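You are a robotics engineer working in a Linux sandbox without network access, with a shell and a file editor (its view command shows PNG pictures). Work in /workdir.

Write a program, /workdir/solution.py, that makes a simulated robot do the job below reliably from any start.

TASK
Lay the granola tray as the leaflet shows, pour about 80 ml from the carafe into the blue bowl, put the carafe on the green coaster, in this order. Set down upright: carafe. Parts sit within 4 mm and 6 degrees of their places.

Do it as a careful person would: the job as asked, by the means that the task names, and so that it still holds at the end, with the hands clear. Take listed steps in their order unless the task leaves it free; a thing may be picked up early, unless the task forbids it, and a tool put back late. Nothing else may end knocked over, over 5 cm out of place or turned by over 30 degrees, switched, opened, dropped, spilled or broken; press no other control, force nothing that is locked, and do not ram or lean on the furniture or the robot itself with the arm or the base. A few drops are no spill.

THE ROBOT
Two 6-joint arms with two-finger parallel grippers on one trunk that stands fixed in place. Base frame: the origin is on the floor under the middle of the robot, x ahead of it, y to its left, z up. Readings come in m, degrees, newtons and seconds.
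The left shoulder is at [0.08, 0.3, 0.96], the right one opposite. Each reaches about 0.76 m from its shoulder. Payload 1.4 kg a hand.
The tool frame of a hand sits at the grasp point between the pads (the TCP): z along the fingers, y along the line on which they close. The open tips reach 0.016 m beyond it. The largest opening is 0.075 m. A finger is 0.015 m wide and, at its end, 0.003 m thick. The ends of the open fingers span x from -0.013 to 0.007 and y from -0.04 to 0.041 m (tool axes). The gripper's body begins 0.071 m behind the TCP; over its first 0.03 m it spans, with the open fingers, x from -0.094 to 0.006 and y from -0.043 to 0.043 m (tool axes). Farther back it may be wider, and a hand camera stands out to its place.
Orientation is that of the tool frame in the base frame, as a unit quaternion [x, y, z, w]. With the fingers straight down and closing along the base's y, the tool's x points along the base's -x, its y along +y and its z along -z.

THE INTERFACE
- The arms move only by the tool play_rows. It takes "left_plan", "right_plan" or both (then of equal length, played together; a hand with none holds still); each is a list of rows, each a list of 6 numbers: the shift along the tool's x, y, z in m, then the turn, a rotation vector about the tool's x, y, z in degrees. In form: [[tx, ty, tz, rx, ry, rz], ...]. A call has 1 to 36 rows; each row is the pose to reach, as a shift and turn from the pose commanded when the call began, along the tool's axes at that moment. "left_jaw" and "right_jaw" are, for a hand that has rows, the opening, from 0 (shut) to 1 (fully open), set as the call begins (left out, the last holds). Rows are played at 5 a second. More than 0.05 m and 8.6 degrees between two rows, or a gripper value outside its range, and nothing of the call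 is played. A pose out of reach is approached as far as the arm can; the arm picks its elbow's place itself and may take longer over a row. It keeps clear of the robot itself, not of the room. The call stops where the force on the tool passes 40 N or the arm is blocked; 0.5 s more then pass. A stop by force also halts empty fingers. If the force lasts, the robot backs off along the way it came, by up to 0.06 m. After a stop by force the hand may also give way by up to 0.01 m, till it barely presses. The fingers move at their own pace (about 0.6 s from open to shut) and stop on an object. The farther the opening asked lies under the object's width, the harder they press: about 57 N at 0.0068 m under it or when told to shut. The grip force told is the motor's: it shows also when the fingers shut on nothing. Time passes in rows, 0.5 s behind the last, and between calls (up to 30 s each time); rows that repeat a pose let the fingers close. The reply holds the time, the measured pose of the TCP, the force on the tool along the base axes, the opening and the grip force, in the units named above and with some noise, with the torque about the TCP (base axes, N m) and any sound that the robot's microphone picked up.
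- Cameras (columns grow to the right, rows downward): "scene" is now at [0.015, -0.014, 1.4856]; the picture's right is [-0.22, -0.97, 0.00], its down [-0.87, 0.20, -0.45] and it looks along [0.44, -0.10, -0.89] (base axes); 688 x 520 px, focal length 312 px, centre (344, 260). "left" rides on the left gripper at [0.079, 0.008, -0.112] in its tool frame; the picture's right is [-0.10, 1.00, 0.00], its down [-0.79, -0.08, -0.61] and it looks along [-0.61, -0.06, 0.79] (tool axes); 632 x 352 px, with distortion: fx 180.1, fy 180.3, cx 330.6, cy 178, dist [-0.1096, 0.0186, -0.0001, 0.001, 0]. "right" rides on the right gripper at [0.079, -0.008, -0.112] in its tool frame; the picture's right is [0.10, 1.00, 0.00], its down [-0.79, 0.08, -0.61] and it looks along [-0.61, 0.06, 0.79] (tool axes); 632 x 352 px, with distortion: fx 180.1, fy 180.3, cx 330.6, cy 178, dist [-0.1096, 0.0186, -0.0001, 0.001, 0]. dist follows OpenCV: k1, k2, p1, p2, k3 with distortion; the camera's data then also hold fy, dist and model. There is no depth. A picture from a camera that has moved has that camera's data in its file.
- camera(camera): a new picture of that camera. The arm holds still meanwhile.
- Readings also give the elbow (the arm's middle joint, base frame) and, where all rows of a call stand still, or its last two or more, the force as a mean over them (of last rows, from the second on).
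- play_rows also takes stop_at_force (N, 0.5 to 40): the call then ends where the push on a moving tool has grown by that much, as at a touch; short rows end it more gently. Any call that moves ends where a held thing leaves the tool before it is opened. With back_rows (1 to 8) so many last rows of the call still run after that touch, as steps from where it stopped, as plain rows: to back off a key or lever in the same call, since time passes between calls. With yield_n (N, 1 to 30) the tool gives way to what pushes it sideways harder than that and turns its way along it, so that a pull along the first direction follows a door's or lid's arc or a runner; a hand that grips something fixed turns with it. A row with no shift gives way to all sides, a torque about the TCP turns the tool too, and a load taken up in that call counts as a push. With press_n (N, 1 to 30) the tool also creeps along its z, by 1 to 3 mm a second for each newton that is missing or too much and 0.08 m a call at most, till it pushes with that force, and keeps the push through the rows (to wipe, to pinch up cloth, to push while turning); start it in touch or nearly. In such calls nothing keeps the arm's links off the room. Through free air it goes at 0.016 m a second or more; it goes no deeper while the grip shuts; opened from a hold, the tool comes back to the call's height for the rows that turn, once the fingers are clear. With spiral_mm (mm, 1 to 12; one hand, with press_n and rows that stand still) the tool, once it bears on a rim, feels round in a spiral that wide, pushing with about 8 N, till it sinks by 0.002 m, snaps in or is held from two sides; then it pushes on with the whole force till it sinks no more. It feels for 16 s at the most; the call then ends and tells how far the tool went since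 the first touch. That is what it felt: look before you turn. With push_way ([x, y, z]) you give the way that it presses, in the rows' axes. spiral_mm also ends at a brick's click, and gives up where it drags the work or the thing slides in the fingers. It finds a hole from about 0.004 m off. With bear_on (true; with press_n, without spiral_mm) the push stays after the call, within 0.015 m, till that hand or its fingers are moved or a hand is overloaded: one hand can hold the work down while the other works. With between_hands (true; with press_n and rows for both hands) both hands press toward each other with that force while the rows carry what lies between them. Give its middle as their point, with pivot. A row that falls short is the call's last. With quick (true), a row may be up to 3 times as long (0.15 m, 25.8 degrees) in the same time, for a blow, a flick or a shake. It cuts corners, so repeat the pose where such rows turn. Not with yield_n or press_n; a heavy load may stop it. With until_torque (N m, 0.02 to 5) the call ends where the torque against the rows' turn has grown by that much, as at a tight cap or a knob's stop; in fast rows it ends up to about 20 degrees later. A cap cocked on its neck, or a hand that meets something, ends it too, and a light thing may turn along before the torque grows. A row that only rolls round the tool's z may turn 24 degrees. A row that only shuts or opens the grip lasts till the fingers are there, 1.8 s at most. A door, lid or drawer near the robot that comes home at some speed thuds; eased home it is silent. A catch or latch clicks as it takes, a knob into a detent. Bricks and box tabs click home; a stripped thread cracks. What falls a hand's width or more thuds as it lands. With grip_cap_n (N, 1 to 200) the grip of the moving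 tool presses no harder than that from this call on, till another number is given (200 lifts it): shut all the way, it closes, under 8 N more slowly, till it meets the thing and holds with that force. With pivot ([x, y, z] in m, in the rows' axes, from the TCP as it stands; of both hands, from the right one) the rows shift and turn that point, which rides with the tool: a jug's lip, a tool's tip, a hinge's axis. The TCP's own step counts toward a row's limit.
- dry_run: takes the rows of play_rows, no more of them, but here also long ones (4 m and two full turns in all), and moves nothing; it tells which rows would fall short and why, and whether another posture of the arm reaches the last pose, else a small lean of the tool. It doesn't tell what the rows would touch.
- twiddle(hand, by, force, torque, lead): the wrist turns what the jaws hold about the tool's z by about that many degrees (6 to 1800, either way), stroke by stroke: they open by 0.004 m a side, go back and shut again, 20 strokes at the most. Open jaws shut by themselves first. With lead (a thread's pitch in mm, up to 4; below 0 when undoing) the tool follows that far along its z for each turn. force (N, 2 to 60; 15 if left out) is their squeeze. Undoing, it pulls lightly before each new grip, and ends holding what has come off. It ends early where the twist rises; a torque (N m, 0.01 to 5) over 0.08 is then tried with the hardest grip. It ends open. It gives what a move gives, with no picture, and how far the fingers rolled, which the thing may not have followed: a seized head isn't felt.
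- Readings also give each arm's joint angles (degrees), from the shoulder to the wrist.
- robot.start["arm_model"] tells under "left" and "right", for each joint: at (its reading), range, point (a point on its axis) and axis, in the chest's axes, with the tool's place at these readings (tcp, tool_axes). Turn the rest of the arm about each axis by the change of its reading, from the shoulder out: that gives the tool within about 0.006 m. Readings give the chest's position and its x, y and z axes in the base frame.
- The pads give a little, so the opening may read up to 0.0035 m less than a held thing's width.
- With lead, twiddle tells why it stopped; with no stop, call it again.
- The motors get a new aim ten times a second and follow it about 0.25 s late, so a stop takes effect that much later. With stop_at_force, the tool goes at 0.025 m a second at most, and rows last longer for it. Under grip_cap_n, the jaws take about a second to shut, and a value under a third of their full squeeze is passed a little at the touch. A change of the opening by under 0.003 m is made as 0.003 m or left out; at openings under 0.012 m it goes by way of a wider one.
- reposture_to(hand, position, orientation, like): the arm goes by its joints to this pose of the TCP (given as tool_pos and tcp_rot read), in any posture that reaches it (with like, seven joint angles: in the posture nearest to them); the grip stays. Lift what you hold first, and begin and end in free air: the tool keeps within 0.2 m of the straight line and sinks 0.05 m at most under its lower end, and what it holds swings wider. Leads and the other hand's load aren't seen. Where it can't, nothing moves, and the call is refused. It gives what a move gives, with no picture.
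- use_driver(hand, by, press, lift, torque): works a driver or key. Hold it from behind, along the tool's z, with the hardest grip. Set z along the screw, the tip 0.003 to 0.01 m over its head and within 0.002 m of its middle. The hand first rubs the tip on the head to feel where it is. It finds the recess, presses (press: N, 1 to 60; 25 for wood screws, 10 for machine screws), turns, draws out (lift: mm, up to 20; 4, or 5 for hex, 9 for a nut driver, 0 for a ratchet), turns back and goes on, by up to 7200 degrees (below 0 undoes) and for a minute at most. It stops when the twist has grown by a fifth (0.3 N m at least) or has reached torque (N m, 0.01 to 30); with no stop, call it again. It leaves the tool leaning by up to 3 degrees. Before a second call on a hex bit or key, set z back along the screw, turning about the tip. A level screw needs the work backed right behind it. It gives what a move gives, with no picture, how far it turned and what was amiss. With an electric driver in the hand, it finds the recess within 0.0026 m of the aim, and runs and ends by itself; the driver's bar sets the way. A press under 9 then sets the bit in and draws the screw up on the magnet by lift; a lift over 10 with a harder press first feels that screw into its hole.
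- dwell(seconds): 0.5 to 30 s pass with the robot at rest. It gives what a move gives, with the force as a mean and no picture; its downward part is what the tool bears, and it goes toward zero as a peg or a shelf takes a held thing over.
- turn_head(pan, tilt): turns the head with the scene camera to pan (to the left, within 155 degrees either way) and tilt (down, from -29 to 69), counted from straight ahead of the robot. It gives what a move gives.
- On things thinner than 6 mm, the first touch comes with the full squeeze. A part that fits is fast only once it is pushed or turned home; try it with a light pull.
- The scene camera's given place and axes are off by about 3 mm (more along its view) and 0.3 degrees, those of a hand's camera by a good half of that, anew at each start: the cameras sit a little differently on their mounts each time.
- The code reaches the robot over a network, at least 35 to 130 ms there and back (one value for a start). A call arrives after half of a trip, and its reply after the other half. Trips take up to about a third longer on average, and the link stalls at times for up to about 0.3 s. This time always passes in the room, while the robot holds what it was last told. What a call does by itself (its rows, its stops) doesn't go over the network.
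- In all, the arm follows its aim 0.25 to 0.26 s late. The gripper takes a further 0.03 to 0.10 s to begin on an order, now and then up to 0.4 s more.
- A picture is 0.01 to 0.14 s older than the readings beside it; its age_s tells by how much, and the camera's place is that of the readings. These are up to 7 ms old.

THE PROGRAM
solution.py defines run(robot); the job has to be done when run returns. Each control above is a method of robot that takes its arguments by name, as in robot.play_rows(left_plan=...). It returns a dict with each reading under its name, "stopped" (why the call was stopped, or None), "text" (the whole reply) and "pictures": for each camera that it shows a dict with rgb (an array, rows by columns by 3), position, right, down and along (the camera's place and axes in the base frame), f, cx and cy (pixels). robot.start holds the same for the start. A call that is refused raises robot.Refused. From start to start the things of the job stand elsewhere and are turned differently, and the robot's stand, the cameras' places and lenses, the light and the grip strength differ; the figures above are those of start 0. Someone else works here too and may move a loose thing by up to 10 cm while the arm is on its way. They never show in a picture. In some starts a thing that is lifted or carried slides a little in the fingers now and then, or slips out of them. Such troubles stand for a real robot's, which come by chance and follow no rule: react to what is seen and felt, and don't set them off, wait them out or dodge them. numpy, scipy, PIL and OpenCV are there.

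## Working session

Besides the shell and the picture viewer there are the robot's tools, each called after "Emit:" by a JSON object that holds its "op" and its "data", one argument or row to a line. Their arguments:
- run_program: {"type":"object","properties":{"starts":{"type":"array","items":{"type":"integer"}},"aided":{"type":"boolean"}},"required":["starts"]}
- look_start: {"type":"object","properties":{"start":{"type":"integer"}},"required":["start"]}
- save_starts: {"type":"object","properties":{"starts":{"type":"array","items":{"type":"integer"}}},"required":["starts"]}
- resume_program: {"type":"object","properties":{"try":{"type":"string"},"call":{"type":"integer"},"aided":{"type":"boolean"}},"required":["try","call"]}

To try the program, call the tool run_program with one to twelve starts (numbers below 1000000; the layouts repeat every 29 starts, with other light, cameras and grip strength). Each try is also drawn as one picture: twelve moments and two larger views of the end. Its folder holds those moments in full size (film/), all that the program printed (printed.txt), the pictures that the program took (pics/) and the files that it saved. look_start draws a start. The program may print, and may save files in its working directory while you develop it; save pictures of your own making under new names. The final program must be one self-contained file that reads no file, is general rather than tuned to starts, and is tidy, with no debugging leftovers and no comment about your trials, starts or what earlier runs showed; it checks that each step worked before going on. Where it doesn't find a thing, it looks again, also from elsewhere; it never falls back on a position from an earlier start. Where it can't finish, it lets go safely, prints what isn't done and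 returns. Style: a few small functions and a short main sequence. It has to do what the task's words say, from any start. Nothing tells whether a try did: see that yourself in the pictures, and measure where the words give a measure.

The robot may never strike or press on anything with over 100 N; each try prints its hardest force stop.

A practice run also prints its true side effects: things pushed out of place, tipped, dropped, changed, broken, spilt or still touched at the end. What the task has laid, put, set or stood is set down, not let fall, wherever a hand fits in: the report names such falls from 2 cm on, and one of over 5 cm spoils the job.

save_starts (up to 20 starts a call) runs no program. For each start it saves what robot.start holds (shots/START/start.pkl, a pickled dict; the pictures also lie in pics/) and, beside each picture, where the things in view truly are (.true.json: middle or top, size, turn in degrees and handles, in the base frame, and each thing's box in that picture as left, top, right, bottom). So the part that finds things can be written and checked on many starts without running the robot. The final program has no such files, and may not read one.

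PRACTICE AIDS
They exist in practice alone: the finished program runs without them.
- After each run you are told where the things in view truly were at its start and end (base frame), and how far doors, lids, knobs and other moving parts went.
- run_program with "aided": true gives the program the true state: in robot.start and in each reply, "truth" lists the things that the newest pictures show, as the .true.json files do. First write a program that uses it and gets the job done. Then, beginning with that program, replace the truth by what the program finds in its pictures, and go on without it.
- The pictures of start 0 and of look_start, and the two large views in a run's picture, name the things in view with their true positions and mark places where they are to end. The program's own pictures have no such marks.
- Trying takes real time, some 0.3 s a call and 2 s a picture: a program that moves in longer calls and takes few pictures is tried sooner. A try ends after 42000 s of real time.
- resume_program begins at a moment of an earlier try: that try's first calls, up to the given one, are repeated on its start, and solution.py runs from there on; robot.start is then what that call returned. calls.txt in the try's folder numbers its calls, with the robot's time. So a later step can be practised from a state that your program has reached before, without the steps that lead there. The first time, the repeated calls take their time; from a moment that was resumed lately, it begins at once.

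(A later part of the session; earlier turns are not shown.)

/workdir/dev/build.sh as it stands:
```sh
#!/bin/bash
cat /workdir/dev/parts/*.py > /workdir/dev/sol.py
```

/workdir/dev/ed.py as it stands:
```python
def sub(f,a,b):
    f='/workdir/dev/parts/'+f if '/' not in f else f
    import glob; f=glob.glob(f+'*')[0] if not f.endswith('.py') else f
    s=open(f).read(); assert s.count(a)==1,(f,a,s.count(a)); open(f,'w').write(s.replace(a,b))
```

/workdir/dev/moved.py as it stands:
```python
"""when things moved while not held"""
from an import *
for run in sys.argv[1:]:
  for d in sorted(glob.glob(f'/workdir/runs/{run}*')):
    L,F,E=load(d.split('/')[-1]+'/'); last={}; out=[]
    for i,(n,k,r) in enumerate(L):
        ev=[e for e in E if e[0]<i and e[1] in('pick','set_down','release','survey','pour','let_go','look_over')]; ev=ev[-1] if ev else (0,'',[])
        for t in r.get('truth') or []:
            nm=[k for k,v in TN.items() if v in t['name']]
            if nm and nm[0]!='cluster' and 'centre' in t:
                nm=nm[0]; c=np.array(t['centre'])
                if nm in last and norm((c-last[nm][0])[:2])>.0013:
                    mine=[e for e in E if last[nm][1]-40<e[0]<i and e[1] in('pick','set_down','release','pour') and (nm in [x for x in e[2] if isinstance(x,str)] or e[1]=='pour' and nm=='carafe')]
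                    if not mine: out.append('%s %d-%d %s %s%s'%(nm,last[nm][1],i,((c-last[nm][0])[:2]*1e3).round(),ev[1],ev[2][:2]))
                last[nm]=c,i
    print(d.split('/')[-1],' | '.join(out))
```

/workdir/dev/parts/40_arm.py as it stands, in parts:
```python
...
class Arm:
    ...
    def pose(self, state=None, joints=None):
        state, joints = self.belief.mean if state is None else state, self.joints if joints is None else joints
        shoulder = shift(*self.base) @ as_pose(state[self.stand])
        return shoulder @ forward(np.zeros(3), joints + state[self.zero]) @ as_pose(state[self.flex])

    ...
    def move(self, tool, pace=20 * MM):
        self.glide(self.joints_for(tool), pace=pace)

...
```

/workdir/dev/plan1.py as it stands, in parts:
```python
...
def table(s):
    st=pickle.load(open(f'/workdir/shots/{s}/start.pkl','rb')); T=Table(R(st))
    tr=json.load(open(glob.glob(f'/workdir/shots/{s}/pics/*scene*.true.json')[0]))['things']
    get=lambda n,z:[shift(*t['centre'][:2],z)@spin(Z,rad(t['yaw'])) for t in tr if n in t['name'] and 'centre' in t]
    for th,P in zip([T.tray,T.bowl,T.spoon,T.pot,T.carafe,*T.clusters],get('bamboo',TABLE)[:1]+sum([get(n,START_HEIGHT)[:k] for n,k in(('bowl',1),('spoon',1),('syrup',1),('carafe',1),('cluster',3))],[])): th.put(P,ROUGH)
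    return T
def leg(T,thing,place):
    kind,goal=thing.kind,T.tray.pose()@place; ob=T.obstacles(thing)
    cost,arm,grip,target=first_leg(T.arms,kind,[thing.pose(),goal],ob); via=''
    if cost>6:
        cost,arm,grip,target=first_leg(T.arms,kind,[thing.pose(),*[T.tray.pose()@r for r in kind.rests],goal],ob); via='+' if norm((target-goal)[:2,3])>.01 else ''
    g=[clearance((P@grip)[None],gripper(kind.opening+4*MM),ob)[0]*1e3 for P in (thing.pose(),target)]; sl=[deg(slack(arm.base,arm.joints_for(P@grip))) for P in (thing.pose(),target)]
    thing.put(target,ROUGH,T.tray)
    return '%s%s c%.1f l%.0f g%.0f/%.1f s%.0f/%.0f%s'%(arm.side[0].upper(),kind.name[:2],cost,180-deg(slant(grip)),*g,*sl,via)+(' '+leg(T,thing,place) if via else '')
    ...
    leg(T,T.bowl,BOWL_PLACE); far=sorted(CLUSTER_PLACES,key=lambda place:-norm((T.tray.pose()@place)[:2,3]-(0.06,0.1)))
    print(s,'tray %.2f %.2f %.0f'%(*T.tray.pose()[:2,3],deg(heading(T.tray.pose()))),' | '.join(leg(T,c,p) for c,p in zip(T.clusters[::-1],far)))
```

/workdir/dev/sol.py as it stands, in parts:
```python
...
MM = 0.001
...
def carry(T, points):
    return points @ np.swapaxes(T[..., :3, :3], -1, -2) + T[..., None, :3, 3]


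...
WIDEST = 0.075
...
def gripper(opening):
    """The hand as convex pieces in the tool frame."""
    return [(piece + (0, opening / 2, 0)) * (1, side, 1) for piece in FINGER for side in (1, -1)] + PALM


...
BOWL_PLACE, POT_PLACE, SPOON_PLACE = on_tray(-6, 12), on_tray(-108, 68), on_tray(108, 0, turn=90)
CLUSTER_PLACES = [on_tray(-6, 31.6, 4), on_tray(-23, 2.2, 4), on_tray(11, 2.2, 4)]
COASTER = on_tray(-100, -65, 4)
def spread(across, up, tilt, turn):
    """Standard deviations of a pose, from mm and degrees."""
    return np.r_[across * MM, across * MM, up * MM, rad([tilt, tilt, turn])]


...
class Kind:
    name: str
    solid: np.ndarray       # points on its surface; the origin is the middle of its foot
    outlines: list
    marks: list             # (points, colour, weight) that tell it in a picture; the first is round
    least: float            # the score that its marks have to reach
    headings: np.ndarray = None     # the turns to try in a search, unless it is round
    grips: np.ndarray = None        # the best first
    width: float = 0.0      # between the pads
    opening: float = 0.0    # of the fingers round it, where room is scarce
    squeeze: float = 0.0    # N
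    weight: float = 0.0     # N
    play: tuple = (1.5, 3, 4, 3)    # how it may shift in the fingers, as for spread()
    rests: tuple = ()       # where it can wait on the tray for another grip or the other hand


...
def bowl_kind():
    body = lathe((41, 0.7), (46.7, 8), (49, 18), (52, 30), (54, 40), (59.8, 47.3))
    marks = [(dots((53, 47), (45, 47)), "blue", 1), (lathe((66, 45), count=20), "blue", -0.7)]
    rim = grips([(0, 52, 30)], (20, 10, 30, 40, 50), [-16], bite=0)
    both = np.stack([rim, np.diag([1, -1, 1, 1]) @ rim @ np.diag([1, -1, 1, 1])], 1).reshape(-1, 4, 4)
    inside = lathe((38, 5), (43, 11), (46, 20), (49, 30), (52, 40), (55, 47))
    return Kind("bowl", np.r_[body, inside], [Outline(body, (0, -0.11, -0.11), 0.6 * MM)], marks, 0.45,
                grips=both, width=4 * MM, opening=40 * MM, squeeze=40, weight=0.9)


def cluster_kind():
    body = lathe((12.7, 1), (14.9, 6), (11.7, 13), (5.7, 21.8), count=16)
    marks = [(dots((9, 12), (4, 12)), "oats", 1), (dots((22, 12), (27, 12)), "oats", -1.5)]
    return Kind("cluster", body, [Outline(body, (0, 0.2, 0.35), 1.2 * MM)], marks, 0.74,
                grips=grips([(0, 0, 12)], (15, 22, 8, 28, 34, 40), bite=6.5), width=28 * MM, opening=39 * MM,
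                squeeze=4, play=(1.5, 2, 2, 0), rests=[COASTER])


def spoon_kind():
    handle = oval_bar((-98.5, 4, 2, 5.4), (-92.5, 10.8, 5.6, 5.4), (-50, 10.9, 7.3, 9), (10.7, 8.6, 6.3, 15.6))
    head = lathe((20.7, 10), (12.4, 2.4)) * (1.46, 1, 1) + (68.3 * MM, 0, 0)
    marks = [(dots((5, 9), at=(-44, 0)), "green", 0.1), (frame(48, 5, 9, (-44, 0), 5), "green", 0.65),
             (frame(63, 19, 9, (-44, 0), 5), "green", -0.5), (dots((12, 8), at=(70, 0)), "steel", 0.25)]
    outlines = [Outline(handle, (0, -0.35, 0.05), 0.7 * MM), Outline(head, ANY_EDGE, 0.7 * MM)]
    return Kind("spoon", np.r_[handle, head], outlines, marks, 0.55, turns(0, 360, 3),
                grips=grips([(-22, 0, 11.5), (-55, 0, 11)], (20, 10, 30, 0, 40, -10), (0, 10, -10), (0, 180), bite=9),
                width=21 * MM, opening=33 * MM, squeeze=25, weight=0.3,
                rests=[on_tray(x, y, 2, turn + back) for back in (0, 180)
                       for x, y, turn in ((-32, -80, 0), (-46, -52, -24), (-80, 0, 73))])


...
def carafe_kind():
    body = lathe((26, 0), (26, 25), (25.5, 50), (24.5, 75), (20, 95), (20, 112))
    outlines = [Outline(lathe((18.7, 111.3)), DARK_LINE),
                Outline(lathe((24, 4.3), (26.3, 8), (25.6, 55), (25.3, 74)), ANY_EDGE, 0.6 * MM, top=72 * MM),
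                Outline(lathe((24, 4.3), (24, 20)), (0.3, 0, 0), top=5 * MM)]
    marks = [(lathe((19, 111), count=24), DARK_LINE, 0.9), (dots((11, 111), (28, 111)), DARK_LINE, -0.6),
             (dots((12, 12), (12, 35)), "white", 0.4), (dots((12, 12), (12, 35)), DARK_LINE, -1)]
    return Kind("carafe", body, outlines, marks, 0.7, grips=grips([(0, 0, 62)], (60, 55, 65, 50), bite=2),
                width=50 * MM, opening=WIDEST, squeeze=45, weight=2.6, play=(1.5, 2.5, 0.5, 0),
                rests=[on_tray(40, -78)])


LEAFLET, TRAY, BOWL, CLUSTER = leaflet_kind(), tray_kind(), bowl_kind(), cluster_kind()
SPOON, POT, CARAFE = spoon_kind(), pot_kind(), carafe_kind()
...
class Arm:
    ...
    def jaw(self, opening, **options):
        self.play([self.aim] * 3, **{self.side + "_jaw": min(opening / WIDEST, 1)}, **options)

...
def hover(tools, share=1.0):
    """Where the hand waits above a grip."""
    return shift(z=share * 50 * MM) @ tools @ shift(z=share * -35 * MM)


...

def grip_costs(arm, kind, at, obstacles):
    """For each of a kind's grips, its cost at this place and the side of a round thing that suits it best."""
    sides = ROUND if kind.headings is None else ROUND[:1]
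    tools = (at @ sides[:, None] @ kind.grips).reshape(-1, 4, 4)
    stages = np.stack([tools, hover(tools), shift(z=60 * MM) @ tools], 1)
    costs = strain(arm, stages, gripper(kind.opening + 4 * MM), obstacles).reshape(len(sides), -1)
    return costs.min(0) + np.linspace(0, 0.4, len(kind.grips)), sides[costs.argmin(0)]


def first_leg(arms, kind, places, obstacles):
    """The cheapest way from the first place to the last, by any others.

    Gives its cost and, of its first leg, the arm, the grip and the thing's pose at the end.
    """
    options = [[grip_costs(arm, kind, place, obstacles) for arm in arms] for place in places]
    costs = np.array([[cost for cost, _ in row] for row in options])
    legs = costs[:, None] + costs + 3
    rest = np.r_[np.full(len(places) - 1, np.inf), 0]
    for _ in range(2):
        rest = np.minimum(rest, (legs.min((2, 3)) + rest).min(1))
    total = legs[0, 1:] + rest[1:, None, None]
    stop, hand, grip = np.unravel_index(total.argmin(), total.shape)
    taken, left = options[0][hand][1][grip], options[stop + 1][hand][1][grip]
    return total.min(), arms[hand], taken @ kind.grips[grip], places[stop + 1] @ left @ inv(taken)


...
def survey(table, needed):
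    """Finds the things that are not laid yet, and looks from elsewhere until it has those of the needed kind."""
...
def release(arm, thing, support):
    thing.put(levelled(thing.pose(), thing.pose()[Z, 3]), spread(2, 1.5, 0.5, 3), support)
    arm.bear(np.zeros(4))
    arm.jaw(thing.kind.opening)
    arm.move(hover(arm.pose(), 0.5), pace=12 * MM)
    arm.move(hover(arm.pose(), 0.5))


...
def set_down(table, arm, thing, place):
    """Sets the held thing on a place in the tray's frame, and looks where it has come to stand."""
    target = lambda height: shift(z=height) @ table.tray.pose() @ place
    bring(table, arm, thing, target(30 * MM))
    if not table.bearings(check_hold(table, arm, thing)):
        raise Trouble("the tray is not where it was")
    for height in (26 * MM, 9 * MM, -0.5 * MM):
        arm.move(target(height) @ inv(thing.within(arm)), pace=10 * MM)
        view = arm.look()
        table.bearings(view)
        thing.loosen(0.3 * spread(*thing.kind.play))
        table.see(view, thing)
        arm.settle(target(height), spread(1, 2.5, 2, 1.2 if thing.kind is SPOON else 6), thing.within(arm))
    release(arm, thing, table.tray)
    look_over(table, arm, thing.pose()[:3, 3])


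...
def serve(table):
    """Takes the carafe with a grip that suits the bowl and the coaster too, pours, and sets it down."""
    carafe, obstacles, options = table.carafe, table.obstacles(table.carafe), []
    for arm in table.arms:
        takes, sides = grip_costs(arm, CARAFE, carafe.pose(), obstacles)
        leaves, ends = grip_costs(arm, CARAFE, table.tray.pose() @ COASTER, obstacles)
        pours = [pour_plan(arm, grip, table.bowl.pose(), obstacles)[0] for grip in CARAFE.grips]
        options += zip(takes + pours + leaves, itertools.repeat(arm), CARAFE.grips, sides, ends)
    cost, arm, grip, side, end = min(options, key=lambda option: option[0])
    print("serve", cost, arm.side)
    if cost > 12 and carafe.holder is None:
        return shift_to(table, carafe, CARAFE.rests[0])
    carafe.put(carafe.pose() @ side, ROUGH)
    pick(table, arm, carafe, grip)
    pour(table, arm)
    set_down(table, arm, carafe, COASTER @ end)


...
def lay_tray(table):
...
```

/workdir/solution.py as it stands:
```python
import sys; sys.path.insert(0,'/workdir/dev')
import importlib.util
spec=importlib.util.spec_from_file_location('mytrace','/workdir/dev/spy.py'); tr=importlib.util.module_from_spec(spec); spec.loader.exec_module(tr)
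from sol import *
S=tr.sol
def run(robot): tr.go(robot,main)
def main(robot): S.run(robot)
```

```bash
cd /workdir/dev; python - <<'E'
from ed import sub
sub('20','''    opening: float = 0.0    # of the fingers round it, where room is scarce
''','''    opening: float = 0.0    # of the fingers to take it
    parting: float = 0.016  # how far they part to leave it
''')
sub('20','''width=28 * MM, opening=39 * MM,
                squeeze=4, play''','''width=28 * MM, opening=39 * MM,
                parting=7 * MM, squeeze=4, play''')
sub('20','''width=21 * MM, opening=33 * MM, squeeze=25,''','''width=21 * MM, opening=33 * MM, parting=11 * MM, squeeze=25,''')
sub('20','''width=4 * MM, opening=40 * MM, squeeze=40,''','''width=4 * MM, opening=40 * MM, parting=34 * MM, squeeze=40,''')
sub('20','''width=50 * MM, opening=WIDEST, squeeze=45, weight=2.6, play=(1.5, 2.5, 0.5, 0),
                rests''','''width=50 * MM, opening=WIDEST, parting=26 * MM, squeeze=45, weight=2.6, play=(1.5, 2.5, 0.5, 0),
                rests''')
sub('50','''def grip_costs(arm, kind, at, obstacles):
    """For each of a kind's grips, its cost at this place and the side of a round thing that suits it best."""''',
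'''def grip_costs(arm, kind, at, obstacles, taking):
    """For each of a kind's grips, the cost to take or leave it here and the side of a round thing that suits best."""
    opening = kind.opening + 4 * MM if taking else kind.width + kind.parting + MM''')
sub('50','''gripper(kind.opening + 4 * MM), obstacles).reshape''','''gripper(opening), obstacles).reshape''')
sub('50','''    options = [[grip_costs(arm, kind, place, obstacles) for arm in arms] for place in places]
    costs = np.array([[cost for cost, _ in row] for row in options])
    legs = costs[:, None] + costs + 3
    rest = np.r_[np.full(len(places) - 1, np.inf), 0]
    for _ in range(2):
        rest = np.minimum(rest, (legs.min((2, 3)) + rest).min(1))
    total = legs[0, 1:] + rest[1:, None, None]
    stop, hand, grip = np.unravel_index(total.argmin(), total.shape)
    taken, left = options[0][hand][1][grip], options[stop + 1][hand][1][grip]
''','''    takes = [[grip_costs(arm, kind, place, obstacles, True) for arm in arms] for place in places[:-1]]
    leaves = [[grip_costs(arm, kind, place, obstacles, False) for arm in arms] for place in places[1:]]
    to_take, to_leave = (np.array([[cost for cost, _ in row] for row in rows]) for rows in (takes, leaves))
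    legs = to_take[:, None] + to_leave + 3
    rest = np.r_[np.full(len(places) - 2, np.inf), 0]
    for _ in range(2):
        rest[:-1] = (legs[1:].min((2, 3)) + rest).min(1)
    total = legs[0] + rest[:, None, None]
    stop, hand, grip = np.unravel_index(total.argmin(), total.shape)
    taken, left = takes[0][hand][1][grip], leaves[stop][hand][1][grip]
''')
sub('80','''carafe.pose(), obstacles)
        leaves, ends = grip_costs(arm, CARAFE, table.tray.pose() @ COASTER, obstacles)''','''carafe.pose(), obstacles, True)
        leaves, ends = grip_costs(arm, CARAFE, table.tray.pose() @ COASTER, obstacles, False)''')
sub('70','''    arm.jaw(thing.kind.opening)
    arm.move(hover(arm.pose(), 0.5), pace=12 * MM)''','''    arm.jaw(arm.opening + thing.kind.parting)
    arm.move(hover(arm.pose(), 0.5), pace=12 * MM)''')
sub('70','''    for height in (26 * MM, 9 * MM, -0.5 * MM):''','''    for height in (26 * MM, 9 * MM, 1.5 * MM):''')
sub('70','''spread(1, 2.5, 2, 1.2 if''','''spread(1, min(height / MM, 3), 2, 1.2 if''')
E
./build.sh; sed -i 's/for P in (thing.pose(),target)\]; sl=/for P,o in ((thing.pose(),kind.opening+4*MM),(target,kind.width+kind.parting+MM))]; sl=/; s/gripper(kind.opening+4\*MM),ob)\[0\]/gripper(o),ob)[0]/' plan1.py; python plan1.py
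```

```text
0 tray 0.51 -0.12 -104 Rcl c5.1 l40 g29/5.0 s21/52 | Lcl c8.1 l15 g31/16.6 s43/29+ Rcl c5.0 l15 g16/3.0 s31/42 | Lcl c8.5 l15 g1000/16.6 s47/29+ Rcl c5.4 l28 g20/4.8 s37/25
1 tray 0.35 -0.05 -91 Lcl c5.5 l22 g39/3.4 s25/17 | Lcl c4.9 l28 g47/4.8 s17/30 | Lcl c5.1 l15 g1000/3.0 s20/26
2 tray 0.48 -0.10 -92 Rcl c4.6 l34 g26/4.9 s35/47 | Lcl c7.9 l15 g41/17.7 s42/40+ Rcl c4.9 l15 g15/3.0 s38/46 | Lcl c8.7 l15 g1000/17.7 s42/40+ Rcl c5.7 l15 g15/3.0 s38/23
3 tray 0.52 0.12 -97 Lcl c4.5 l28 g33/4.8 s39/47 | Lcl c4.9 l15 g41/3.0 s42/35 | Lcl c5.5 l15 g89/3.0 s44/25
4 tray 0.46 -0.11 -81 Rcl c4.7 l34 g24/4.9 s34/40 | Lcl c7.9 l15 g35/17.0 s44/37+ Rcl c4.9 l15 g18/3.0 s39/50 | Lcl c8.0 l15 g1000/17.0 s43/37+ Rcl c5.0 l15 g18/3.0 s39/35
5 tray 0.54 -0.09 -93 Rcl c4.8 l40 g29/5.0 s36/50 | Lcl c9.1 l15 g35/17.3 s42/31+ Rcl c6.0 l15 g16/3.0 s21/21 | Lcl c15.3 l15 g1000/17.3 s45/31+ Rcl c12.2 l34 g19/-1.1 s38/17
6 tray 0.48 -0.06 171 Lcl c5.2 l40 g21/4.4 s37/23 | Lcl c6.8 l34 g30/2.3 s37/18 | Lcl c7.6 l22 g1000/0.5 s46/25
7 tray 0.39 -0.09 -89 Rcl c4.7 l28 g35/4.8 s28/25 | Lcl c5.1 l34 g38/4.9 s18/28 | Lcl c5.0 l15 g1000/3.0 s22/35
8 tray 0.47 0.03 -93 Lcl c4.5 l28 g32/4.8 s41/46 | Lcl c6.4 l28 g47/2.3 s39/26 | Lcl c4.9 l15 g1000/3.0 s47/39
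9 tray 0.40 -0.12 -99 Rcl c4.6 l28 g35/4.8 s28/29 | Lcl c8.1 l15 g47/17.0 s20/36+ Rcl c4.9 l15 g19/3.0 s36/35 | Lcl c6.0 l15 g1000/3.0 s22/18
10 tray 0.49 -0.02 -86 Lcl c4.7 l34 g24/4.9 s30/34 | Lcl c8.3 l15 g42/17.0 s28/47+ Rcl c5.2 l15 g16/3.0 s25/28 | Lcl c5.6 l15 g1000/3.0 s36/20
11 tray 0.53 -0.10 -87 Rcl c4.8 l40 g29/5.0 s34/56 | Lcl c8.3 l15 g41/17.3 s41/31+ Rcl c5.2 l15 g17/3.0 s34/25 | Lcl c12.9 l15 g1000/17.3 s42/31+ Rcl c9.7 l22 g17/0.5 s41/16
12 tray 0.42 -0.07 -176 Lcl c4.6 l28 g37/4.8 s35/29 | Rcl c5.2 l40 g46/4.4 s23/33 | Lcl c5.1 l15 g1000/3.0 s37/25
13 tray 0.47 0.03 -157 Lcl c4.5 l28 g34/4.8 s40/41 | Lcl c6.2 l34 g47/2.4 s37/26 | Lcl c4.9 l15 g1000/3.0 s44/35
14 tray 0.44 0.07 9 Lcl c4.5 l28 g33/4.8 s33/35 | Lcl c4.9 l15 g42/3.0 s33/50 | Lcl c4.9 l15 g1000/3.0 s36/35
15 tray 0.46 -0.06 -78 Lcl c4.8 l34 g25/4.9 s28/28 | Lcl c6.3 l34 g47/2.3 s24/25 | Lcl c5.3 l15 g1000/3.0 s34/22
16 tray 0.47 0.04 13 Lcl c4.5 l28 g40/4.8 s41/42 | Lcl c4.9 l15 g42/3.0 s41/45 | Lcl c5.0 l15 g1000/3.0 s47/35
17 tray 0.54 -0.03 -85 Lcl c5.1 l40 g22/4.4 s33/29 | Lcl c10.9 l15 g42/17.7 s39/47+ Rcl c7.9 l22 g17/0.5 s27/23 | Lcl c11.1 l22 g1000/0.5 s41/11
18 tray 0.37 -0.02 90 Lcl c4.8 l28 g37/4.8 s19/27 | Lcl c5.2 l15 g35/3.0 s18/33 | Lcl c6.0 l8 g1000/2.8 s27/15
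19 tray 0.48 -0.03 17 Lcl c4.5 l28 g40/4.8 s42/40 | Lcl c8.2 l22 g44/14.7 s39/28+ Rcl c4.9 l15 g15/3.0 s41/44 | Lcl c4.9 l15 g1000/3.0 s44/30
20 tray 0.42 -0.13 -81 Rcl c4.5 l28 g31/4.8 s42/32 | Lcl c7.1 l34 g39/2.4 s31/16 | Lcl c7.5 l22 g1000/0.5 s35/27
21 tray 0.49 -0.01 -88 Lcl c4.6 l28 g40/4.8 s38/31 | Lcl c7.5 l34 g37/2.4 s33/17 | Lcl c5.1 l15 g1000/3.0 s44/26
22 tray 0.38 0.08 -15 Lcl c4.9 l28 g35/4.8 s20/25 | Lcl c5.1 l15 g36/3.0 s19/38 | Lcl c5.7 l15 g1000/3.0 s26/14
23 tray 0.42 0.04 156 Lcl c4.6 l28 g40/4.8 s28/31 | Lcl c4.6 l28 g44/4.8 s27/36 | Lcl c4.9 l15 g1000/3.0 s37/39
24 tray 0.46 0.04 -84 Lcl c4.5 l28 g42/4.8 s40/43 | Lcl c4.9 l28 g46/4.8 s37/30 | Lcl c4.9 l15 g1000/3.0 s47/47
25 tray 0.44 -0.14 -105 Rcl c4.5 l28 g35/4.8 s37/38 | Lcl c7.9 l15 g46/17.7 s33/41+ Rcl c4.9 l15 g18/3.0 s43/41 | Lcl c7.6 l15 g1000/17.7 s35/41+ Rcl c4.6 l28 g15/4.8 s45/29
26 tray 0.43 0.03 -73 Lcl c4.5 l28 g37/4.8 s33/36 | Lcl c4.6 l28 g46/4.8 s29/45 | Lcl c4.9 l15 g1000/3.0 s37/39
27 tray 0.41 0.06 -85 Lcl c4.6 l28 g28/4.8 s31/31 | Lcl c4.6 l28 g46/4.8 s29/29 | Lcl c4.9 l15 g1000/3.0 s36/39
28 tray 0.52 -0.10 -70 Rcl c5.0 l40 g30/5.0 s22/54 | Lcl c8.2 l15 g27/17.0 s47/38+ Rcl c5.1 l15 g16/3.0 s40/26 | Lcl c8.5 l15 g1000/17.0 s47/38+ Rcl c5.5 l15 g16/3.0 s40/23
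```

```bash
cd /workdir/dev; python - <<'E'
from ed import sub
sub('90','''def lay_tray(table):
    survey(table, table.bowl)
    far_first = sorted(CLUSTER_PLACES, key=lambda place: -norm((table.tray.pose() @ place)[:2, 3] - (0.06, 0.1)))
    parts = [(table.bowl, BOWL_PLACE), *zip(table.clusters[::-1], far_first),
''','''def lay_tray(table):
    survey(table, table.bowl)
    parts = [(table.bowl, BOWL_PLACE), *zip(table.clusters, cluster_places(table.arms, table.tray.pose())),
''')
sub('50','''def viewpoint(''','''def cluster_places(arms, tray):
    """The clusters' places, in the order that leaves the fingers most room in the bowl."""
    def cost(order):
        obstacles, total = carry(tray @ BOWL_PLACE, BOWL.solid), 0
        for place in order:
            total += min(grip_costs(arm, CLUSTER, tray @ place, obstacles, False)[0].min() for arm in arms)
            obstacles = np.r_[obstacles, carry(tray @ place, CLUSTER.solid)]
        return total

    return min(itertools.permutations(CLUSTER_PLACES), key=cost)


def viewpoint(''')
E
./build.sh; sed -i 's/far=sorted.*$/far=cluster_places(T.arms,T.tray.pose())/; s/T.clusters\[::-1\]/T.clusters/' plan1.py; time python plan1.py 0 1 4 5 6 11 17 20 21 28
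```

```text
0 tray 0.51 -0.12 -104 Lcl c8.2 l15 g30/16.6 s47/29+ Rcl c5.0 l34 g20/4.2 s35/35 | Lcl c6.6 l40 g46/4.4 s43/13 | Lcl c8.1 l15 g73/16.6 s46/29+ Rcl c5.0 l15 g16/3.0 s31/42
1 tray 0.35 -0.05 -91 Lcl c5.6 l22 g45/3.4 s21/17 | Lcl c5.2 l15 g41/3.0 s18/26 | Lcl c4.6 l28 g114/4.8 s24/30
4 tray 0.46 -0.11 -81 Lcl c5.2 l40 g34/4.4 s39/24 | Lcl c8.0 l15 g42/17.0 s44/37+ Rcl c5.0 l15 g18/3.0 s39/35 | Lcl c7.9 l15 g60/17.0 s45/37+ Rcl c4.9 l15 g18/3.0 s39/50
5 tray 0.54 -0.09 -93 Lcl c9.4 l15 g46/17.3 s45/31+ Rcl c6.3 l34 g19/2.1 s38/28 | Lcl c9.1 l15 g42/17.3 s42/31+ Rcl c6.0 l15 g16/3.0 s21/21 | Rcl c4.8 l34 g41/4.9 s25/42
6 tray 0.48 -0.06 171 Lcl c5.1 l40 g22/4.4 s39/28 | Lcl c7.7 l34 g47/2.4 s37/14 | Lcl c7.6 l22 g99/0.5 s46/25
11 tray 0.53 -0.10 -87 Lcl c9.4 l15 g46/17.3 s42/31+ Rcl c6.3 l34 g19/2.1 s35/28 | Lcl c7.6 l15 g42/17.3 s41/31+ Rcl c4.5 l28 g17/4.8 s39/37 | Lcl c8.3 l15 g90/17.3 s46/31+ Rcl c5.2 l15 g17/3.0 s34/25
17 tray 0.54 -0.03 -85 Lcl c10.2 l15 g48/17.7 s45/47+ Rcl c7.2 l34 g19/1.5 s36/21 | Lcl c8.0 l34 g47/1.5 s34/16 | Lcl c6.1 l40 g99/2.9 s33/22
20 tray 0.42 -0.13 -81 Lcl c7.5 l22 g39/0.5 s35/27 | Lcl c5.2 l40 g45/4.4 s31/25 | Rcl c4.5 l28 g31/4.8 s42/32
21 tray 0.49 -0.01 -88 Lcl c4.6 l28 g37/4.8 s42/31 | Lcl c5.1 l15 g34/3.0 s39/26 | Lcl c7.5 l34 g76/2.4 s36/17
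28 tray 0.52 -0.10 -70 Lcl c7.6 l15 g37/17.0 s47/38+ Rcl c4.5 l28 g17/4.8 s36/44 | Lcl c8.5 l15 g40/17.0 s47/38+ Rcl c5.5 l15 g16/3.0 s40/23 | Lcl c8.2 l15 g65/17.0 s47/38+ Rcl c5.1 l15 g16/3.0 s40/26
real	0m13.391s
user	0m13.497s
sys	0m0.096s
```

```bash
cd /workdir/dev; python - <<'E'
from ed import sub
sub('50','to_leave + 3','to_leave + 2')
sub('70','if cost > 6:','if cost > 4.5:')
E
./build.sh; sed -i 's/if cost>6/if cost>4.5/' plan1.py; time python plan1.py 6 17 20 21; cp full.txt ../solution.py
```

```text
6 tray 0.48 -0.06 171 Lcl c4.1 l40 g22/4.4 s39/28 | Lcl c6.7 l34 g47/2.4 s37/14 | Lcl c6.6 l22 g99/0.5 s46/25
17 tray 0.54 -0.03 -85 Lcl c8.2 l15 g48/17.7 s45/47+ Rcl c6.2 l34 g19/1.5 s36/21 | Lcl c7.0 l34 g47/1.5 s34/16 | Lcl c5.1 l40 g99/2.9 s33/22
20 tray 0.42 -0.13 -81 Lcl c6.0 l15 g36/15.3 s37/31+ Rcl c3.9 l15 g18/3.0 s29/34 | Lcl c4.2 l40 g45/4.4 s31/25 | Rcl c3.5 l28 g31/4.8 s42/32
21 tray 0.49 -0.01 -88 Lcl c3.6 l28 g37/4.8 s42/31 | Lcl c4.1 l15 g34/3.0 s39/26 | Lcl c6.5 l34 g76/2.4 s36/17
real	0m4.691s
user	0m4.826s
sys	0m0.068s
```

Emit:
{"op": "run_program", "data": {
  "starts": [0,1,6,17,20,11],
  "aided": true
}}

```text
start 0: the program ran to its end; ended at 1018 s after 685 calls; force stops 0; side effects: none; picture: runs/024_start0/film.png
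truly, at the start (base frame, m): blue bowl middle [0.607, 0.191, 0.768], turned -94.0 degrees; breakfast spoon middle [0.5, -0.549, 0.754], turned -19.0 degrees; syrup pot middle [0.472, -0.417, 0.766], turned -109.0 degrees; large granola cluster middle [0.48, 0.314, 0.755], turned -94.0 degrees; large granola cluster middle [0.456, 0.246, 0.755], turned -44.0 degrees; large granola cluster middle [0.471, 0.175, 0.755], turned 6.0 degrees; bamboo granola tray middle [0.506, -0.115, 0.75], turned -104.0 degrees; carafe middle [0.614, -0.451, 0.8], turned -109.0 degrees; green coaster top [0.467, -0.002, 0.752], turned 76.0 degrees; breakfast parts tray middle [0.55, 0.24, 0.745], turned -94.0 degrees; breakfast fittings tray middle [0.525, -0.478, 0.745], turned -109.0 degrees
truly, at the end (base frame, m): blue bowl middle [0.518, -0.111, 0.772], turned -117.0 degrees; breakfast spoon middle [0.48, -0.22, 0.758], turned -14.0 degrees; syrup pot middle [0.598, -0.027, 0.77], turned -16.0 degrees; bamboo granola tray middle [0.506, -0.115, 0.75], turned -104.0 degrees; carafe middle [0.466, -0.002, 0.808], turned -8.0 degrees; green coaster top [0.467, -0.002, 0.752], turned 76.0 degrees
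serve 0.4469056612528358 right
levels 0.0765 0.043000000000000003 81.28480703468492
levels 0.0765 0.033 84.74352711284808
the cluster is not where it was set down
77 ml poured

start 1: the program ran to its end; ended at 1079 s after 659 calls; force stops 0; side effects: none; picture: runs/024_start1/film.png
truly, at the start (base frame, m): blue bowl middle [0.458, 0.287, 0.768], turned -79.0 degrees; breakfast spoon middle [0.332, -0.368, 0.754], turned -171.0 degrees; syrup pot middle [0.419, -0.47, 0.766], turned 99.0 degrees; large granola cluster middle [0.304, 0.375, 0.755], turned -79.0 degrees; large granola cluster middle [0.298, 0.302, 0.755], turned -29.0 degrees; large granola cluster middle [0.331, 0.238, 0.755], turned 21.0 degrees; bamboo granola tray middle [0.346, -0.048, 0.75], turned -91.0 degrees; carafe middle [0.278, -0.508, 0.8], turned 99.0 degrees; green coaster top [0.282, 0.053, 0.752], turned 89.0 degrees; breakfast parts tray middle [0.391, 0.32, 0.745], turned -79.0 degrees; breakfast fittings tray middle [0.344, -0.442, 0.745], turned 99.0 degrees; breakfast leaflet middle [0.684, -0.045, 0.873], turned -92.0 degrees
truly, at the end (base frame, m): blue bowl middle [0.359, -0.043, 0.772], turned -126.0 degrees; breakfast spoon middle [0.347, -0.156, 0.758], turned -1.0 degrees; syrup pot middle [0.417, 0.062, 0.77], turned -124.0 degrees; large granola cluster middle [0.348, -0.06, 0.763], turned -9.0 degrees; bamboo granola tray middle [0.347, -0.046, 0.75], turned -91.0 degrees; carafe middle [0.284, 0.054, 0.808], turned -70.0 degrees; breakfast fittings tray middle [0.344, -0.441, 0.745], turned 99.0 degrees; breakfast parts tray middle [0.394, 0.321, 0.745], turned -80.0 degrees
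the right arm cannot reach; looking again
serve 1.3347771583563306 right
levels 0.0785 0.0425 80.58915486077186
levels 0.0785 0.035500000000000004 83.17830972154373
77 ml poured

start 6: the program ran to its end; ended at 694 s after 336 calls; force stops 0; side effects: none; picture: runs/024_start6/film.png
truly, at the start (base frame, m): blue bowl middle [0.565, 0.262, 0.768], turned -87.0 degrees; breakfast spoon middle [0.511, -0.468, 0.754], turned -2.0 degrees; syrup pot middle [0.445, -0.35, 0.766], turned -92.0 degrees; large granola cluster middle [0.424, 0.369, 0.755], turned -87.0 degrees; large granola cluster middle [0.409, 0.298, 0.755], turned -37.0 degrees; large granola cluster middle [0.432, 0.23, 0.755], turned 13.0 degrees; bamboo granola tray middle [0.479, -0.061, 0.75], turned 171.0 degrees; carafe middle [0.591, -0.34, 0.8], turned -92.0 degrees; green coaster top [0.587, -0.012, 0.752], turned -9.0 degrees; breakfast parts tray middle [0.503, 0.304, 0.745], turned -87.0 degrees; breakfast fittings tray middle [0.514, -0.393, 0.745], turned -92.0 degrees
truly, at the end (base frame, m): blue bowl middle [0.481, -0.074, 0.772], turned -113.0 degrees; breakfast spoon middle [0.511, -0.468, 0.754], turned -2.0 degrees; syrup pot middle [0.445, -0.35, 0.766], turned -92.0 degrees; large granola cluster middle [0.48, -0.094, 0.763], turned 135.0 degrees; large granola cluster middle [0.419, 0.297, 0.755], turned -36.0 degrees; large granola cluster middle [0.554, -0.059, 0.757], turned 100.0 degrees; bamboo granola tray middle [0.479, -0.061, 0.75], turned 171.0 degrees; carafe middle [0.591, -0.34, 0.8], turned -92.0 degrees; green coaster top [0.587, -0.012, 0.752], turned -9.0 degrees
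the cluster is not where it was; looking again
the right arm was stopped: stopped in row 9 (right hand): the held thing left the tool; the commanded pose is now the measured one; looking again
not found: cluster; looking again
the cluster is not where it was; looking again
the cluster is not where it was; looking again
the cluster is not where it was; looking again
the cluster is not where it was; looking again
the cluster is not where it was; looking again
the cluster is not where it was; looking again
Not done: lay the tray, pour the milk, put the carafe on the coaster (it did not work with the cluster)

start 17: the program ran to its end; ended at 878 s after 583 calls; force stops 0; side effects: none; picture: runs/024_start17/film.png
truly, at the start (base frame, m): blue bowl middle [0.545, 0.247, 0.768], turned -90.0 degrees; breakfast spoon middle [0.461, -0.428, 0.754], turned -4.0 degrees; syrup pot middle [0.399, -0.308, 0.766], turned -94.0 degrees; large granola cluster middle [0.411, 0.363, 0.755], turned -90.0 degrees; large granola cluster middle [0.391, 0.293, 0.755], turned -40.0 degrees; large granola cluster middle [0.411, 0.224, 0.755], turned 10.0 degrees; bamboo granola tray middle [0.535, -0.03, 0.75], turned -85.0 degrees; carafe middle [0.545, -0.303, 0.8], turned -94.0 degrees; green coaster top [0.461, 0.064, 0.752], turned 95.0 degrees; breakfast fittings tray middle [0.467, -0.353, 0.745], turned -94.0 degrees; breakfast parts tray middle [0.486, 0.293, 0.745], turned -90.0 degrees
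truly, at the end (base frame, m): blue bowl middle [0.546, -0.023, 0.772], turned -77.0 degrees; breakfast spoon middle [0.546, -0.137, 0.758], turned 5.0 degrees; syrup pot middle [0.592, 0.083, 0.77], turned 31.0 degrees; bamboo granola tray middle [0.535, -0.029, 0.75], turned -85.0 degrees; carafe middle [0.461, 0.063, 0.808], turned -77.0 degrees; green coaster top [0.461, 0.064, 0.752], turned 95.0 degrees
serve 1.3562495458497763 right
levels 0.076 0.0395 81.45872007816315
levels 0.076 0.034 83.87396189545676
75 ml poured

start 20: the program ran to its end; ended at 596 s after 362 calls; force stops 0; side effects: none; picture: runs/024_start20/film.png
truly, at the start (base frame, m): blue bowl middle [0.514, 0.136, 0.768], turned -90.0 degrees; breakfast spoon middle [0.444, -0.524, 0.754], turned 0.0 degrees; syrup pot middle [0.373, -0.41, 0.766], turned -90.0 degrees; large granola cluster middle [0.378, 0.25, 0.755], turned -90.0 degrees; large granola cluster middle [0.359, 0.18, 0.755], turned -40.0 degrees; large granola cluster middle [0.38, 0.11, 0.755], turned 10.0 degrees; bamboo granola tray middle [0.417, -0.132, 0.75], turned -81.0 degrees; carafe middle [0.518, -0.394, 0.8], turned -90.0 degrees; green coaster top [0.338, -0.043, 0.752], turned 99.0 degrees; breakfast parts tray middle [0.453, 0.181, 0.745], turned -90.0 degrees; breakfast fittings tray middle [0.443, -0.449, 0.745], turned -90.0 degrees; breakfast leaflet middle [0.742, -0.129, 0.873], turned -96.0 degrees
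truly, at the end (base frame, m): blue bowl middle [0.428, -0.124, 0.772], turned -100.0 degrees; breakfast spoon middle [0.435, -0.24, 0.758], turned 9.0 degrees; syrup pot middle [0.469, -0.014, 0.77], turned 69.0 degrees; large granola cluster middle [0.42, -0.142, 0.763], turned -116.0 degrees; large granola cluster middle [0.416, -0.11, 0.763], turned 78.0 degrees; bamboo granola tray middle [0.417, -0.132, 0.75], turned -81.0 degrees; carafe middle [0.338, -0.043, 0.808], turned -31.0 degrees; green coaster top [0.338, -0.043, 0.752], turned 99.0 degrees; breakfast fittings tray middle [0.443, -0.449, 0.745], turned -90.0 degrees
the cluster is not where it was; looking again
serve 0.7192289095833999 right
levels 0.0775 0.0415 80.93698094772839
levels 0.0775 0.034 83.52613580850024
77 ml poured

start 11: the program ran to its end; ended at 1212 s after 840 calls; force stops 0; side effects: none; picture: runs/024_start11/film.png
truly, at the start (base frame, m): blue bowl middle [0.55, 0.213, 0.768], turned -88.0 degrees; breakfast spoon middle [0.597, -0.369, 0.754], turned 177.0 degrees; syrup pot middle [0.661, -0.487, 0.766], turned 87.0 degrees; large granola cluster middle [0.412, 0.324, 0.755], turned -88.0 degrees; large granola cluster middle [0.394, 0.254, 0.755], turned -38.0 degrees; large granola cluster middle [0.416, 0.185, 0.755], turned 12.0 degrees; bamboo granola tray middle [0.531, -0.102, 0.75], turned -87.0 degrees; carafe middle [0.516, -0.495, 0.8], turned 87.0 degrees; green coaster top [0.461, -0.006, 0.752], turned 93.0 degrees; breakfast parts tray middle [0.489, 0.257, 0.745], turned -88.0 degrees; breakfast fittings tray middle [0.593, -0.444, 0.745], turned 87.0 degrees
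truly, at the end (base frame, m): blue bowl middle [0.57, -0.287, 0.783], turned 120.0 degrees; breakfast spoon middle [0.545, -0.217, 0.758], turned 3.0 degrees; syrup pot middle [0.661, -0.488, 0.766], turned 87.0 degrees; large granola cluster middle [0.537, -0.287, 0.751], turned 5.0 degrees; large granola cluster middle [0.578, -0.234, 0.757], turned 101.0 degrees; large granola cluster middle [0.55, -0.246, 0.762], turned -83.0 degrees; bamboo granola tray middle [0.534, -0.113, 0.75], turned -87.0 degrees; carafe middle [0.516, -0.495, 0.8], turned 87.0 degrees; green coaster top [0.464, -0.016, 0.752], turned 93.0 degrees
the cluster is not where it was set down
Not done: lay the tray, pour the milk, put the carafe on the coaster (it did not work with the spoon)
```

```bash
cd /workdir/dev; python score.py 024; python rel.py 024; python moved.py 024
```

```text
024_start0 686 bo(-1,-1) ca(0,-1) cl(-0,1) cl(-2,-1) cl(-0,0) sp(0,0)y0 sy(0,-0) | picks Lbo Rcl Lcl Rcl Lcl Rcl Rsp Rpo Rca Lca Lca Lca Lca Lca 
      pour at 402 believed 81.1 true [79] at45 45.0/45 before cl(-0,1) cl(-2,-1) cl(-0,0)
024_start1 660 bo(3,-0) ca(1,0) cl(1,-1) cl(2,1) cl(3,-1) sp(2,2)y0 sy(-1,0) | picks Lbo Lcl Lcl Rcl Rcl Rcl Lcl Rsp Lsp Rsp Rsp Rpo Rca Lca 
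      374 set_down the right arm cannot reach
      374 let_go the right arm cannot reach
      pour at 577 believed 80.3 true [80] at45 44.6/44 before cl(1,-1) cl(2,1) cl(3,-1)
024_start6 337 bo(2,1) ca(-54,323)! cl(-0,1) sp(-203,397)y97! sy(96,223)! | picks Lbo Lcl Lcl Lcl Rcl Rcl Rcl Rcl Rcl Rcl Rcl 
      53 pick the cluster is not where it was
      172 set_down the right arm was stopped: stopped in row 9 (right hand): the held thing left the tool; the commanded pose is 
      205 survey not found: cluster
      226 pick the cluster is not where it was
      248 pick the cluster is not where it was
      270 pick the cluster is not where it was
      292 pick the cluster is not where it was
      313 pick the cluster is not where it was
      334 pick the cluster is not where it was
024_start11 841 bo(182,15)t165! ca(481,27)! cl(-0,-1) cl(1,-0) cl(0,-2) sp(-4,6)y0! sy(489,39)! | picks Lbo Rbo Rbo Lcl Rcl Lcl Rcl Lcl Rcl Rsp Lsp Rsp Rsp Rsp Rsp Rsp Rsp Rsp 
024_start17 584 bo(1,-1) ca(2,-1) cl(-1,2) cl(0,3) cl(1,3) sp(1,2)y0 sy(1,-1) | picks Lbo Lcl Lcl Lcl Rsp Rsp Rbo Rpo Lpo Rca Lca Lca 
      pour at 438 believed 81.1 true [81] at45 44.7/44 before cl(-1,1) cl(-1,3) cl(1,3)
024_start20 363 bo(-0,0) ca(-0,1) cl(-1,-1) cl(1,0) cl(-1,-1) sp(1,1)y0 sy(-0,2) | picks Lbo Rcl Rcl Lcl Rcl Rsp Rpo Rca 
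      75 pick the cluster is not where it was
      pour at 319 believed 80.3 true [80] at45 44.5/44 before cl(-1,-1) cl(1,0) cl(-1,-1)
024_start0 44Lbo t[ 1.5 -0.1] b[0.6 0.3] | 98Rcl t[-1.4 -1.9] b[1.6 0.7] | 189Rcl t[-1.7 -1.6] b[1.4 0.2] | 233Lcl t[ 1.8 -1.5] b[0.1 1.4]F | 279Rcl t[-1.5 -1.8] b[1.2 0.2] | 315Rsp t[-0.6 -0.5] b[2. 1.5] | 367Rpo t[0.3 0.2] b[2. 1.] | 437Rca t[ 5.5 -3.3] b[1.5 0.2] | 487Lca t[ 3.4 -2.9] b[1.9 0.7] | 535Lca t[ 6.2 -0.6] b[-5.3 -0.4] | 579Lca t[ 6.2 -0.5] b[0.6 0.8] | 622Lca t[ 5.2 -0.6] b[1.2 0.7] | 676Lca t[ 1.1 -0.1] b[2.3 0.8]
024_start1 43Lbo t[-0.2 0.8] b[1.3 0.5] | 88Lcl t[-2.6 -2.5] b[2.1 1.7] | 133Lcl t[-2.9 -1.6] b[1.1 0.4] | 183Rcl t[-4.8 -0.2] b[1.9 1.7] | 228Rcl t[-2. -1.6] b[-1.4 2.8] | 272Rcl t[-0.1 1.4] b[ 0.1 -0.8] | 321Lcl t[-1.4 0.2] b[ 0.2 -0.3] | 412Lsp t[ 1.6 -3.2] b[1.3 0.8] | 453Rsp t[0.8 4.1] b[ 0.2 -1.4] | 495Rsp t[0.5 2.7] b[ 0.1 -1.4] | 538Rpo t[-1.2 -0.2] b[3.6 0.8] | 608Rca t[ 3.2 -2.7] b[ 0.5 -0.3] | 650Lca t[-0.6 1. ] b[ 0.6 -0.2]
024_start11 44Lbo t[ 2.8 -0.7] b[-0.3 0.9] | 91Rbo t[2.5 1.1] b[ 0. -0.5] | 134Rbo t[1.1 1.3] b[ 0.8 -0.1] | 217Rcl t[ 1.5 -0.2] b[0.2 0.5] | 312Rcl t[ 1.4 -0.3] b[-0.2 -0.4] | 400Rcl t[0.1 0. ] b[ 1.2 -0.8] | 605Rsp t[-6.9 -7.1] b[2.9 0.4] | 660Rsp t[-6. -5.2] b[ 1. -0.2] | 709Rsp t[-5.4 -3.2] b[1.5 0.4] | 747Rsp t[-5.8 -0.3] b[2.9 0.2] | 788Rsp t[-5.2 0.4] b[0.6 0.3] | 831Rsp t[-6.6 0.3] b[2.6 0.9]
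024_start17 45Lbo t[-0.5 -0.2] b[-0.1 1. ] | 95Lcl t[-0.2 -2.1] b[-0.7 3.1] | 139Lcl t[ 0.5 -1.8] b[-0.6 1.1] | 188Lcl t[ 0.7 -1.8] b[-0.9 0.5] | 235Rsp t[-2.1 2.9] b[ 2. -0.3] | 273Rsp t[-0.8 1.5] b[1. 0.3] | 311Rbo t[1.1 0.1] b[-0.1 0.2] | 400Lpo t[1.5 1.4] b[ 0.1 -0. ] | 474Rca t[ 7.1 -2.5] b[-7.1 1.8]F | 524Lca t[ 5.6 -0.9] b[ 0.6 -0.1] | 574Lca t[0.4 2. ] b[ 1.9 -0.2]
024_start20 49Lbo t[ 0. -0.2] b[2.1 0.9] | 113Rcl t[0.7 0.9] b[ 1.1 -0.8] | 155Lcl t[-0.8 0.8] b[0.4 0.9] | 197Rcl t[1. 0.6] b[ 0.9 -0.9] | 236Rsp t[-0.1 1.7] b[ 0. -1.1] | 281Rpo t[-1.4 1.2] b[ 1.7 -1.2] | 353Rca t[-0.6 0.7] b[ 1.6 -1.2]
024_start6 39Lbo t[1. 0.4] b[ 0.3 -0.2] | 90Lcl t[-0.4 0.7] b[1.6 0.1]
toward camera, across: true place error | belief error before look | after look, z | true error in tray frame
bowl 9 mean [ 1.   0.3  0.5  0.3  0.5  0.3  2.   0.4 -0.3] sd [1.1 0.6 1.  0.7 0.7 0.5 0.8 1.4 0.7]
cluster 20 mean [-0.6 -0.7  0.5  0.6  0.6  0.6  2.1 -0.8  0.4] sd [1.7 1.2 1.1 1.4 1.  1.1 0.7 1.5 1.4]
spoon 13 mean [-2.8 -0.5  1.6 -0.1  1.4  0.   2.8 -2.2  2.5] sd [3.1 3.2 1.6 1.6 1.  0.9 1.8 3.7 1.6]
pot 4 mean [-0.2  0.6  1.2 -0.3  1.8  0.1  2.9  0.   0.1] sd [1.2 0.7 1.4 0.7 1.3 0.9 1.3 1.  1.2]
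carafe 12 mean [ 3.6 -0.9 -2.4  0.5  0.   0.2  2.7  1.1 -3.3] sd [2.7 1.6 2.3 1.1 2.9 0.8 0.9 2.3 2.4]
024_start0 
024_start1 bowl 89-90 [ 2. -1.] release['left', 'cluster'] | bowl 90-91 [-1.  1.] release['left', 'cluster'] | bowl 132-133 [ 1. -1.] set_down['left', 'cluster'] | bowl 158-159 [1. 2.] pick['right', 'cluster'] | bowl 212-213 [-3. -1.] pick['right', 'cluster'] | bowl 229-230 [-2. -2.] release['right', 'cluster'] | bowl 249-250 [3. 2.] pick['right', 'cluster'] | bowl 273-274 [ 0. -3.] release['right', 'cluster'] | bowl 358-359 [-2. -2.] set_down['right', 'spoon']
024_start11 bowl 218-219 [-2.  1.] release['right', 'cluster'] | bowl 527-528 [   6. -165.] set_down['right', 'spoon'] | bowl 546-547 [1. 1.] set_down['right', 'spoon'] | bowl 571-572 [ 7. -8.] pick['right', 'spoon'] | bowl 602-603 [1. 1.] set_down['right', 'spoon'] | bowl 652-653 [2. 3.] set_down['right', 'spoon'] | tray 656-657 [ 0. -3.] set_down['right', 'spoon'] | bowl 661-662 [ 4. -4.] release['right', 'spoon'] | bowl 679-680 [ 1. -1.] pick['right', 'spoon'] | bowl 704-705 [1. 2.] set_down['right', 'spoon'] | bowl 710-711 [ 1. -7.] release['right', 'spoon'] | bowl 728-729 [2. 0.] pick['right', 'spoon'] | bowl 729-730 [3. 1.] pick['right', 'spoon'] | bowl 734-735 [-2. -6.] pick['right', 'spoon'] | bowl 736-737 [ 0. -5.] set_down['right', 'spoon'] | bowl 738-739 [ 2. -1.] set_down['right', 'spoon'] | bowl 740-741 [-2. -3.] set_down['right', 'spoon'] | bowl 765-766 [2. 0.] pick['right', 'spoon'] | bowl 780-781 [-3. -1.] set_down['right', 'spoon'] | bowl 806-807 [2. 0.] pick['right', 'spoon'] | bowl 809-810 [-2.  1.] pick['right', 'spoon'] | bowl 816-817 [-4.  6.] set_down['right', 'spoon'] | bowl 819-820 [ 1. -1.] set_down['right', 'spoon'] | bowl 825-826 [-1. -1.] set_down['right', 'spoon'] | bowl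 832-833 [4. 3.] release['right', 'spoon']
024_start17 bowl 96-97 [-2.  2.] release['left', 'cluster'] | bowl 97-98 [1. 1.] release['left', 'cluster']
024_start20 
024_start6 
```

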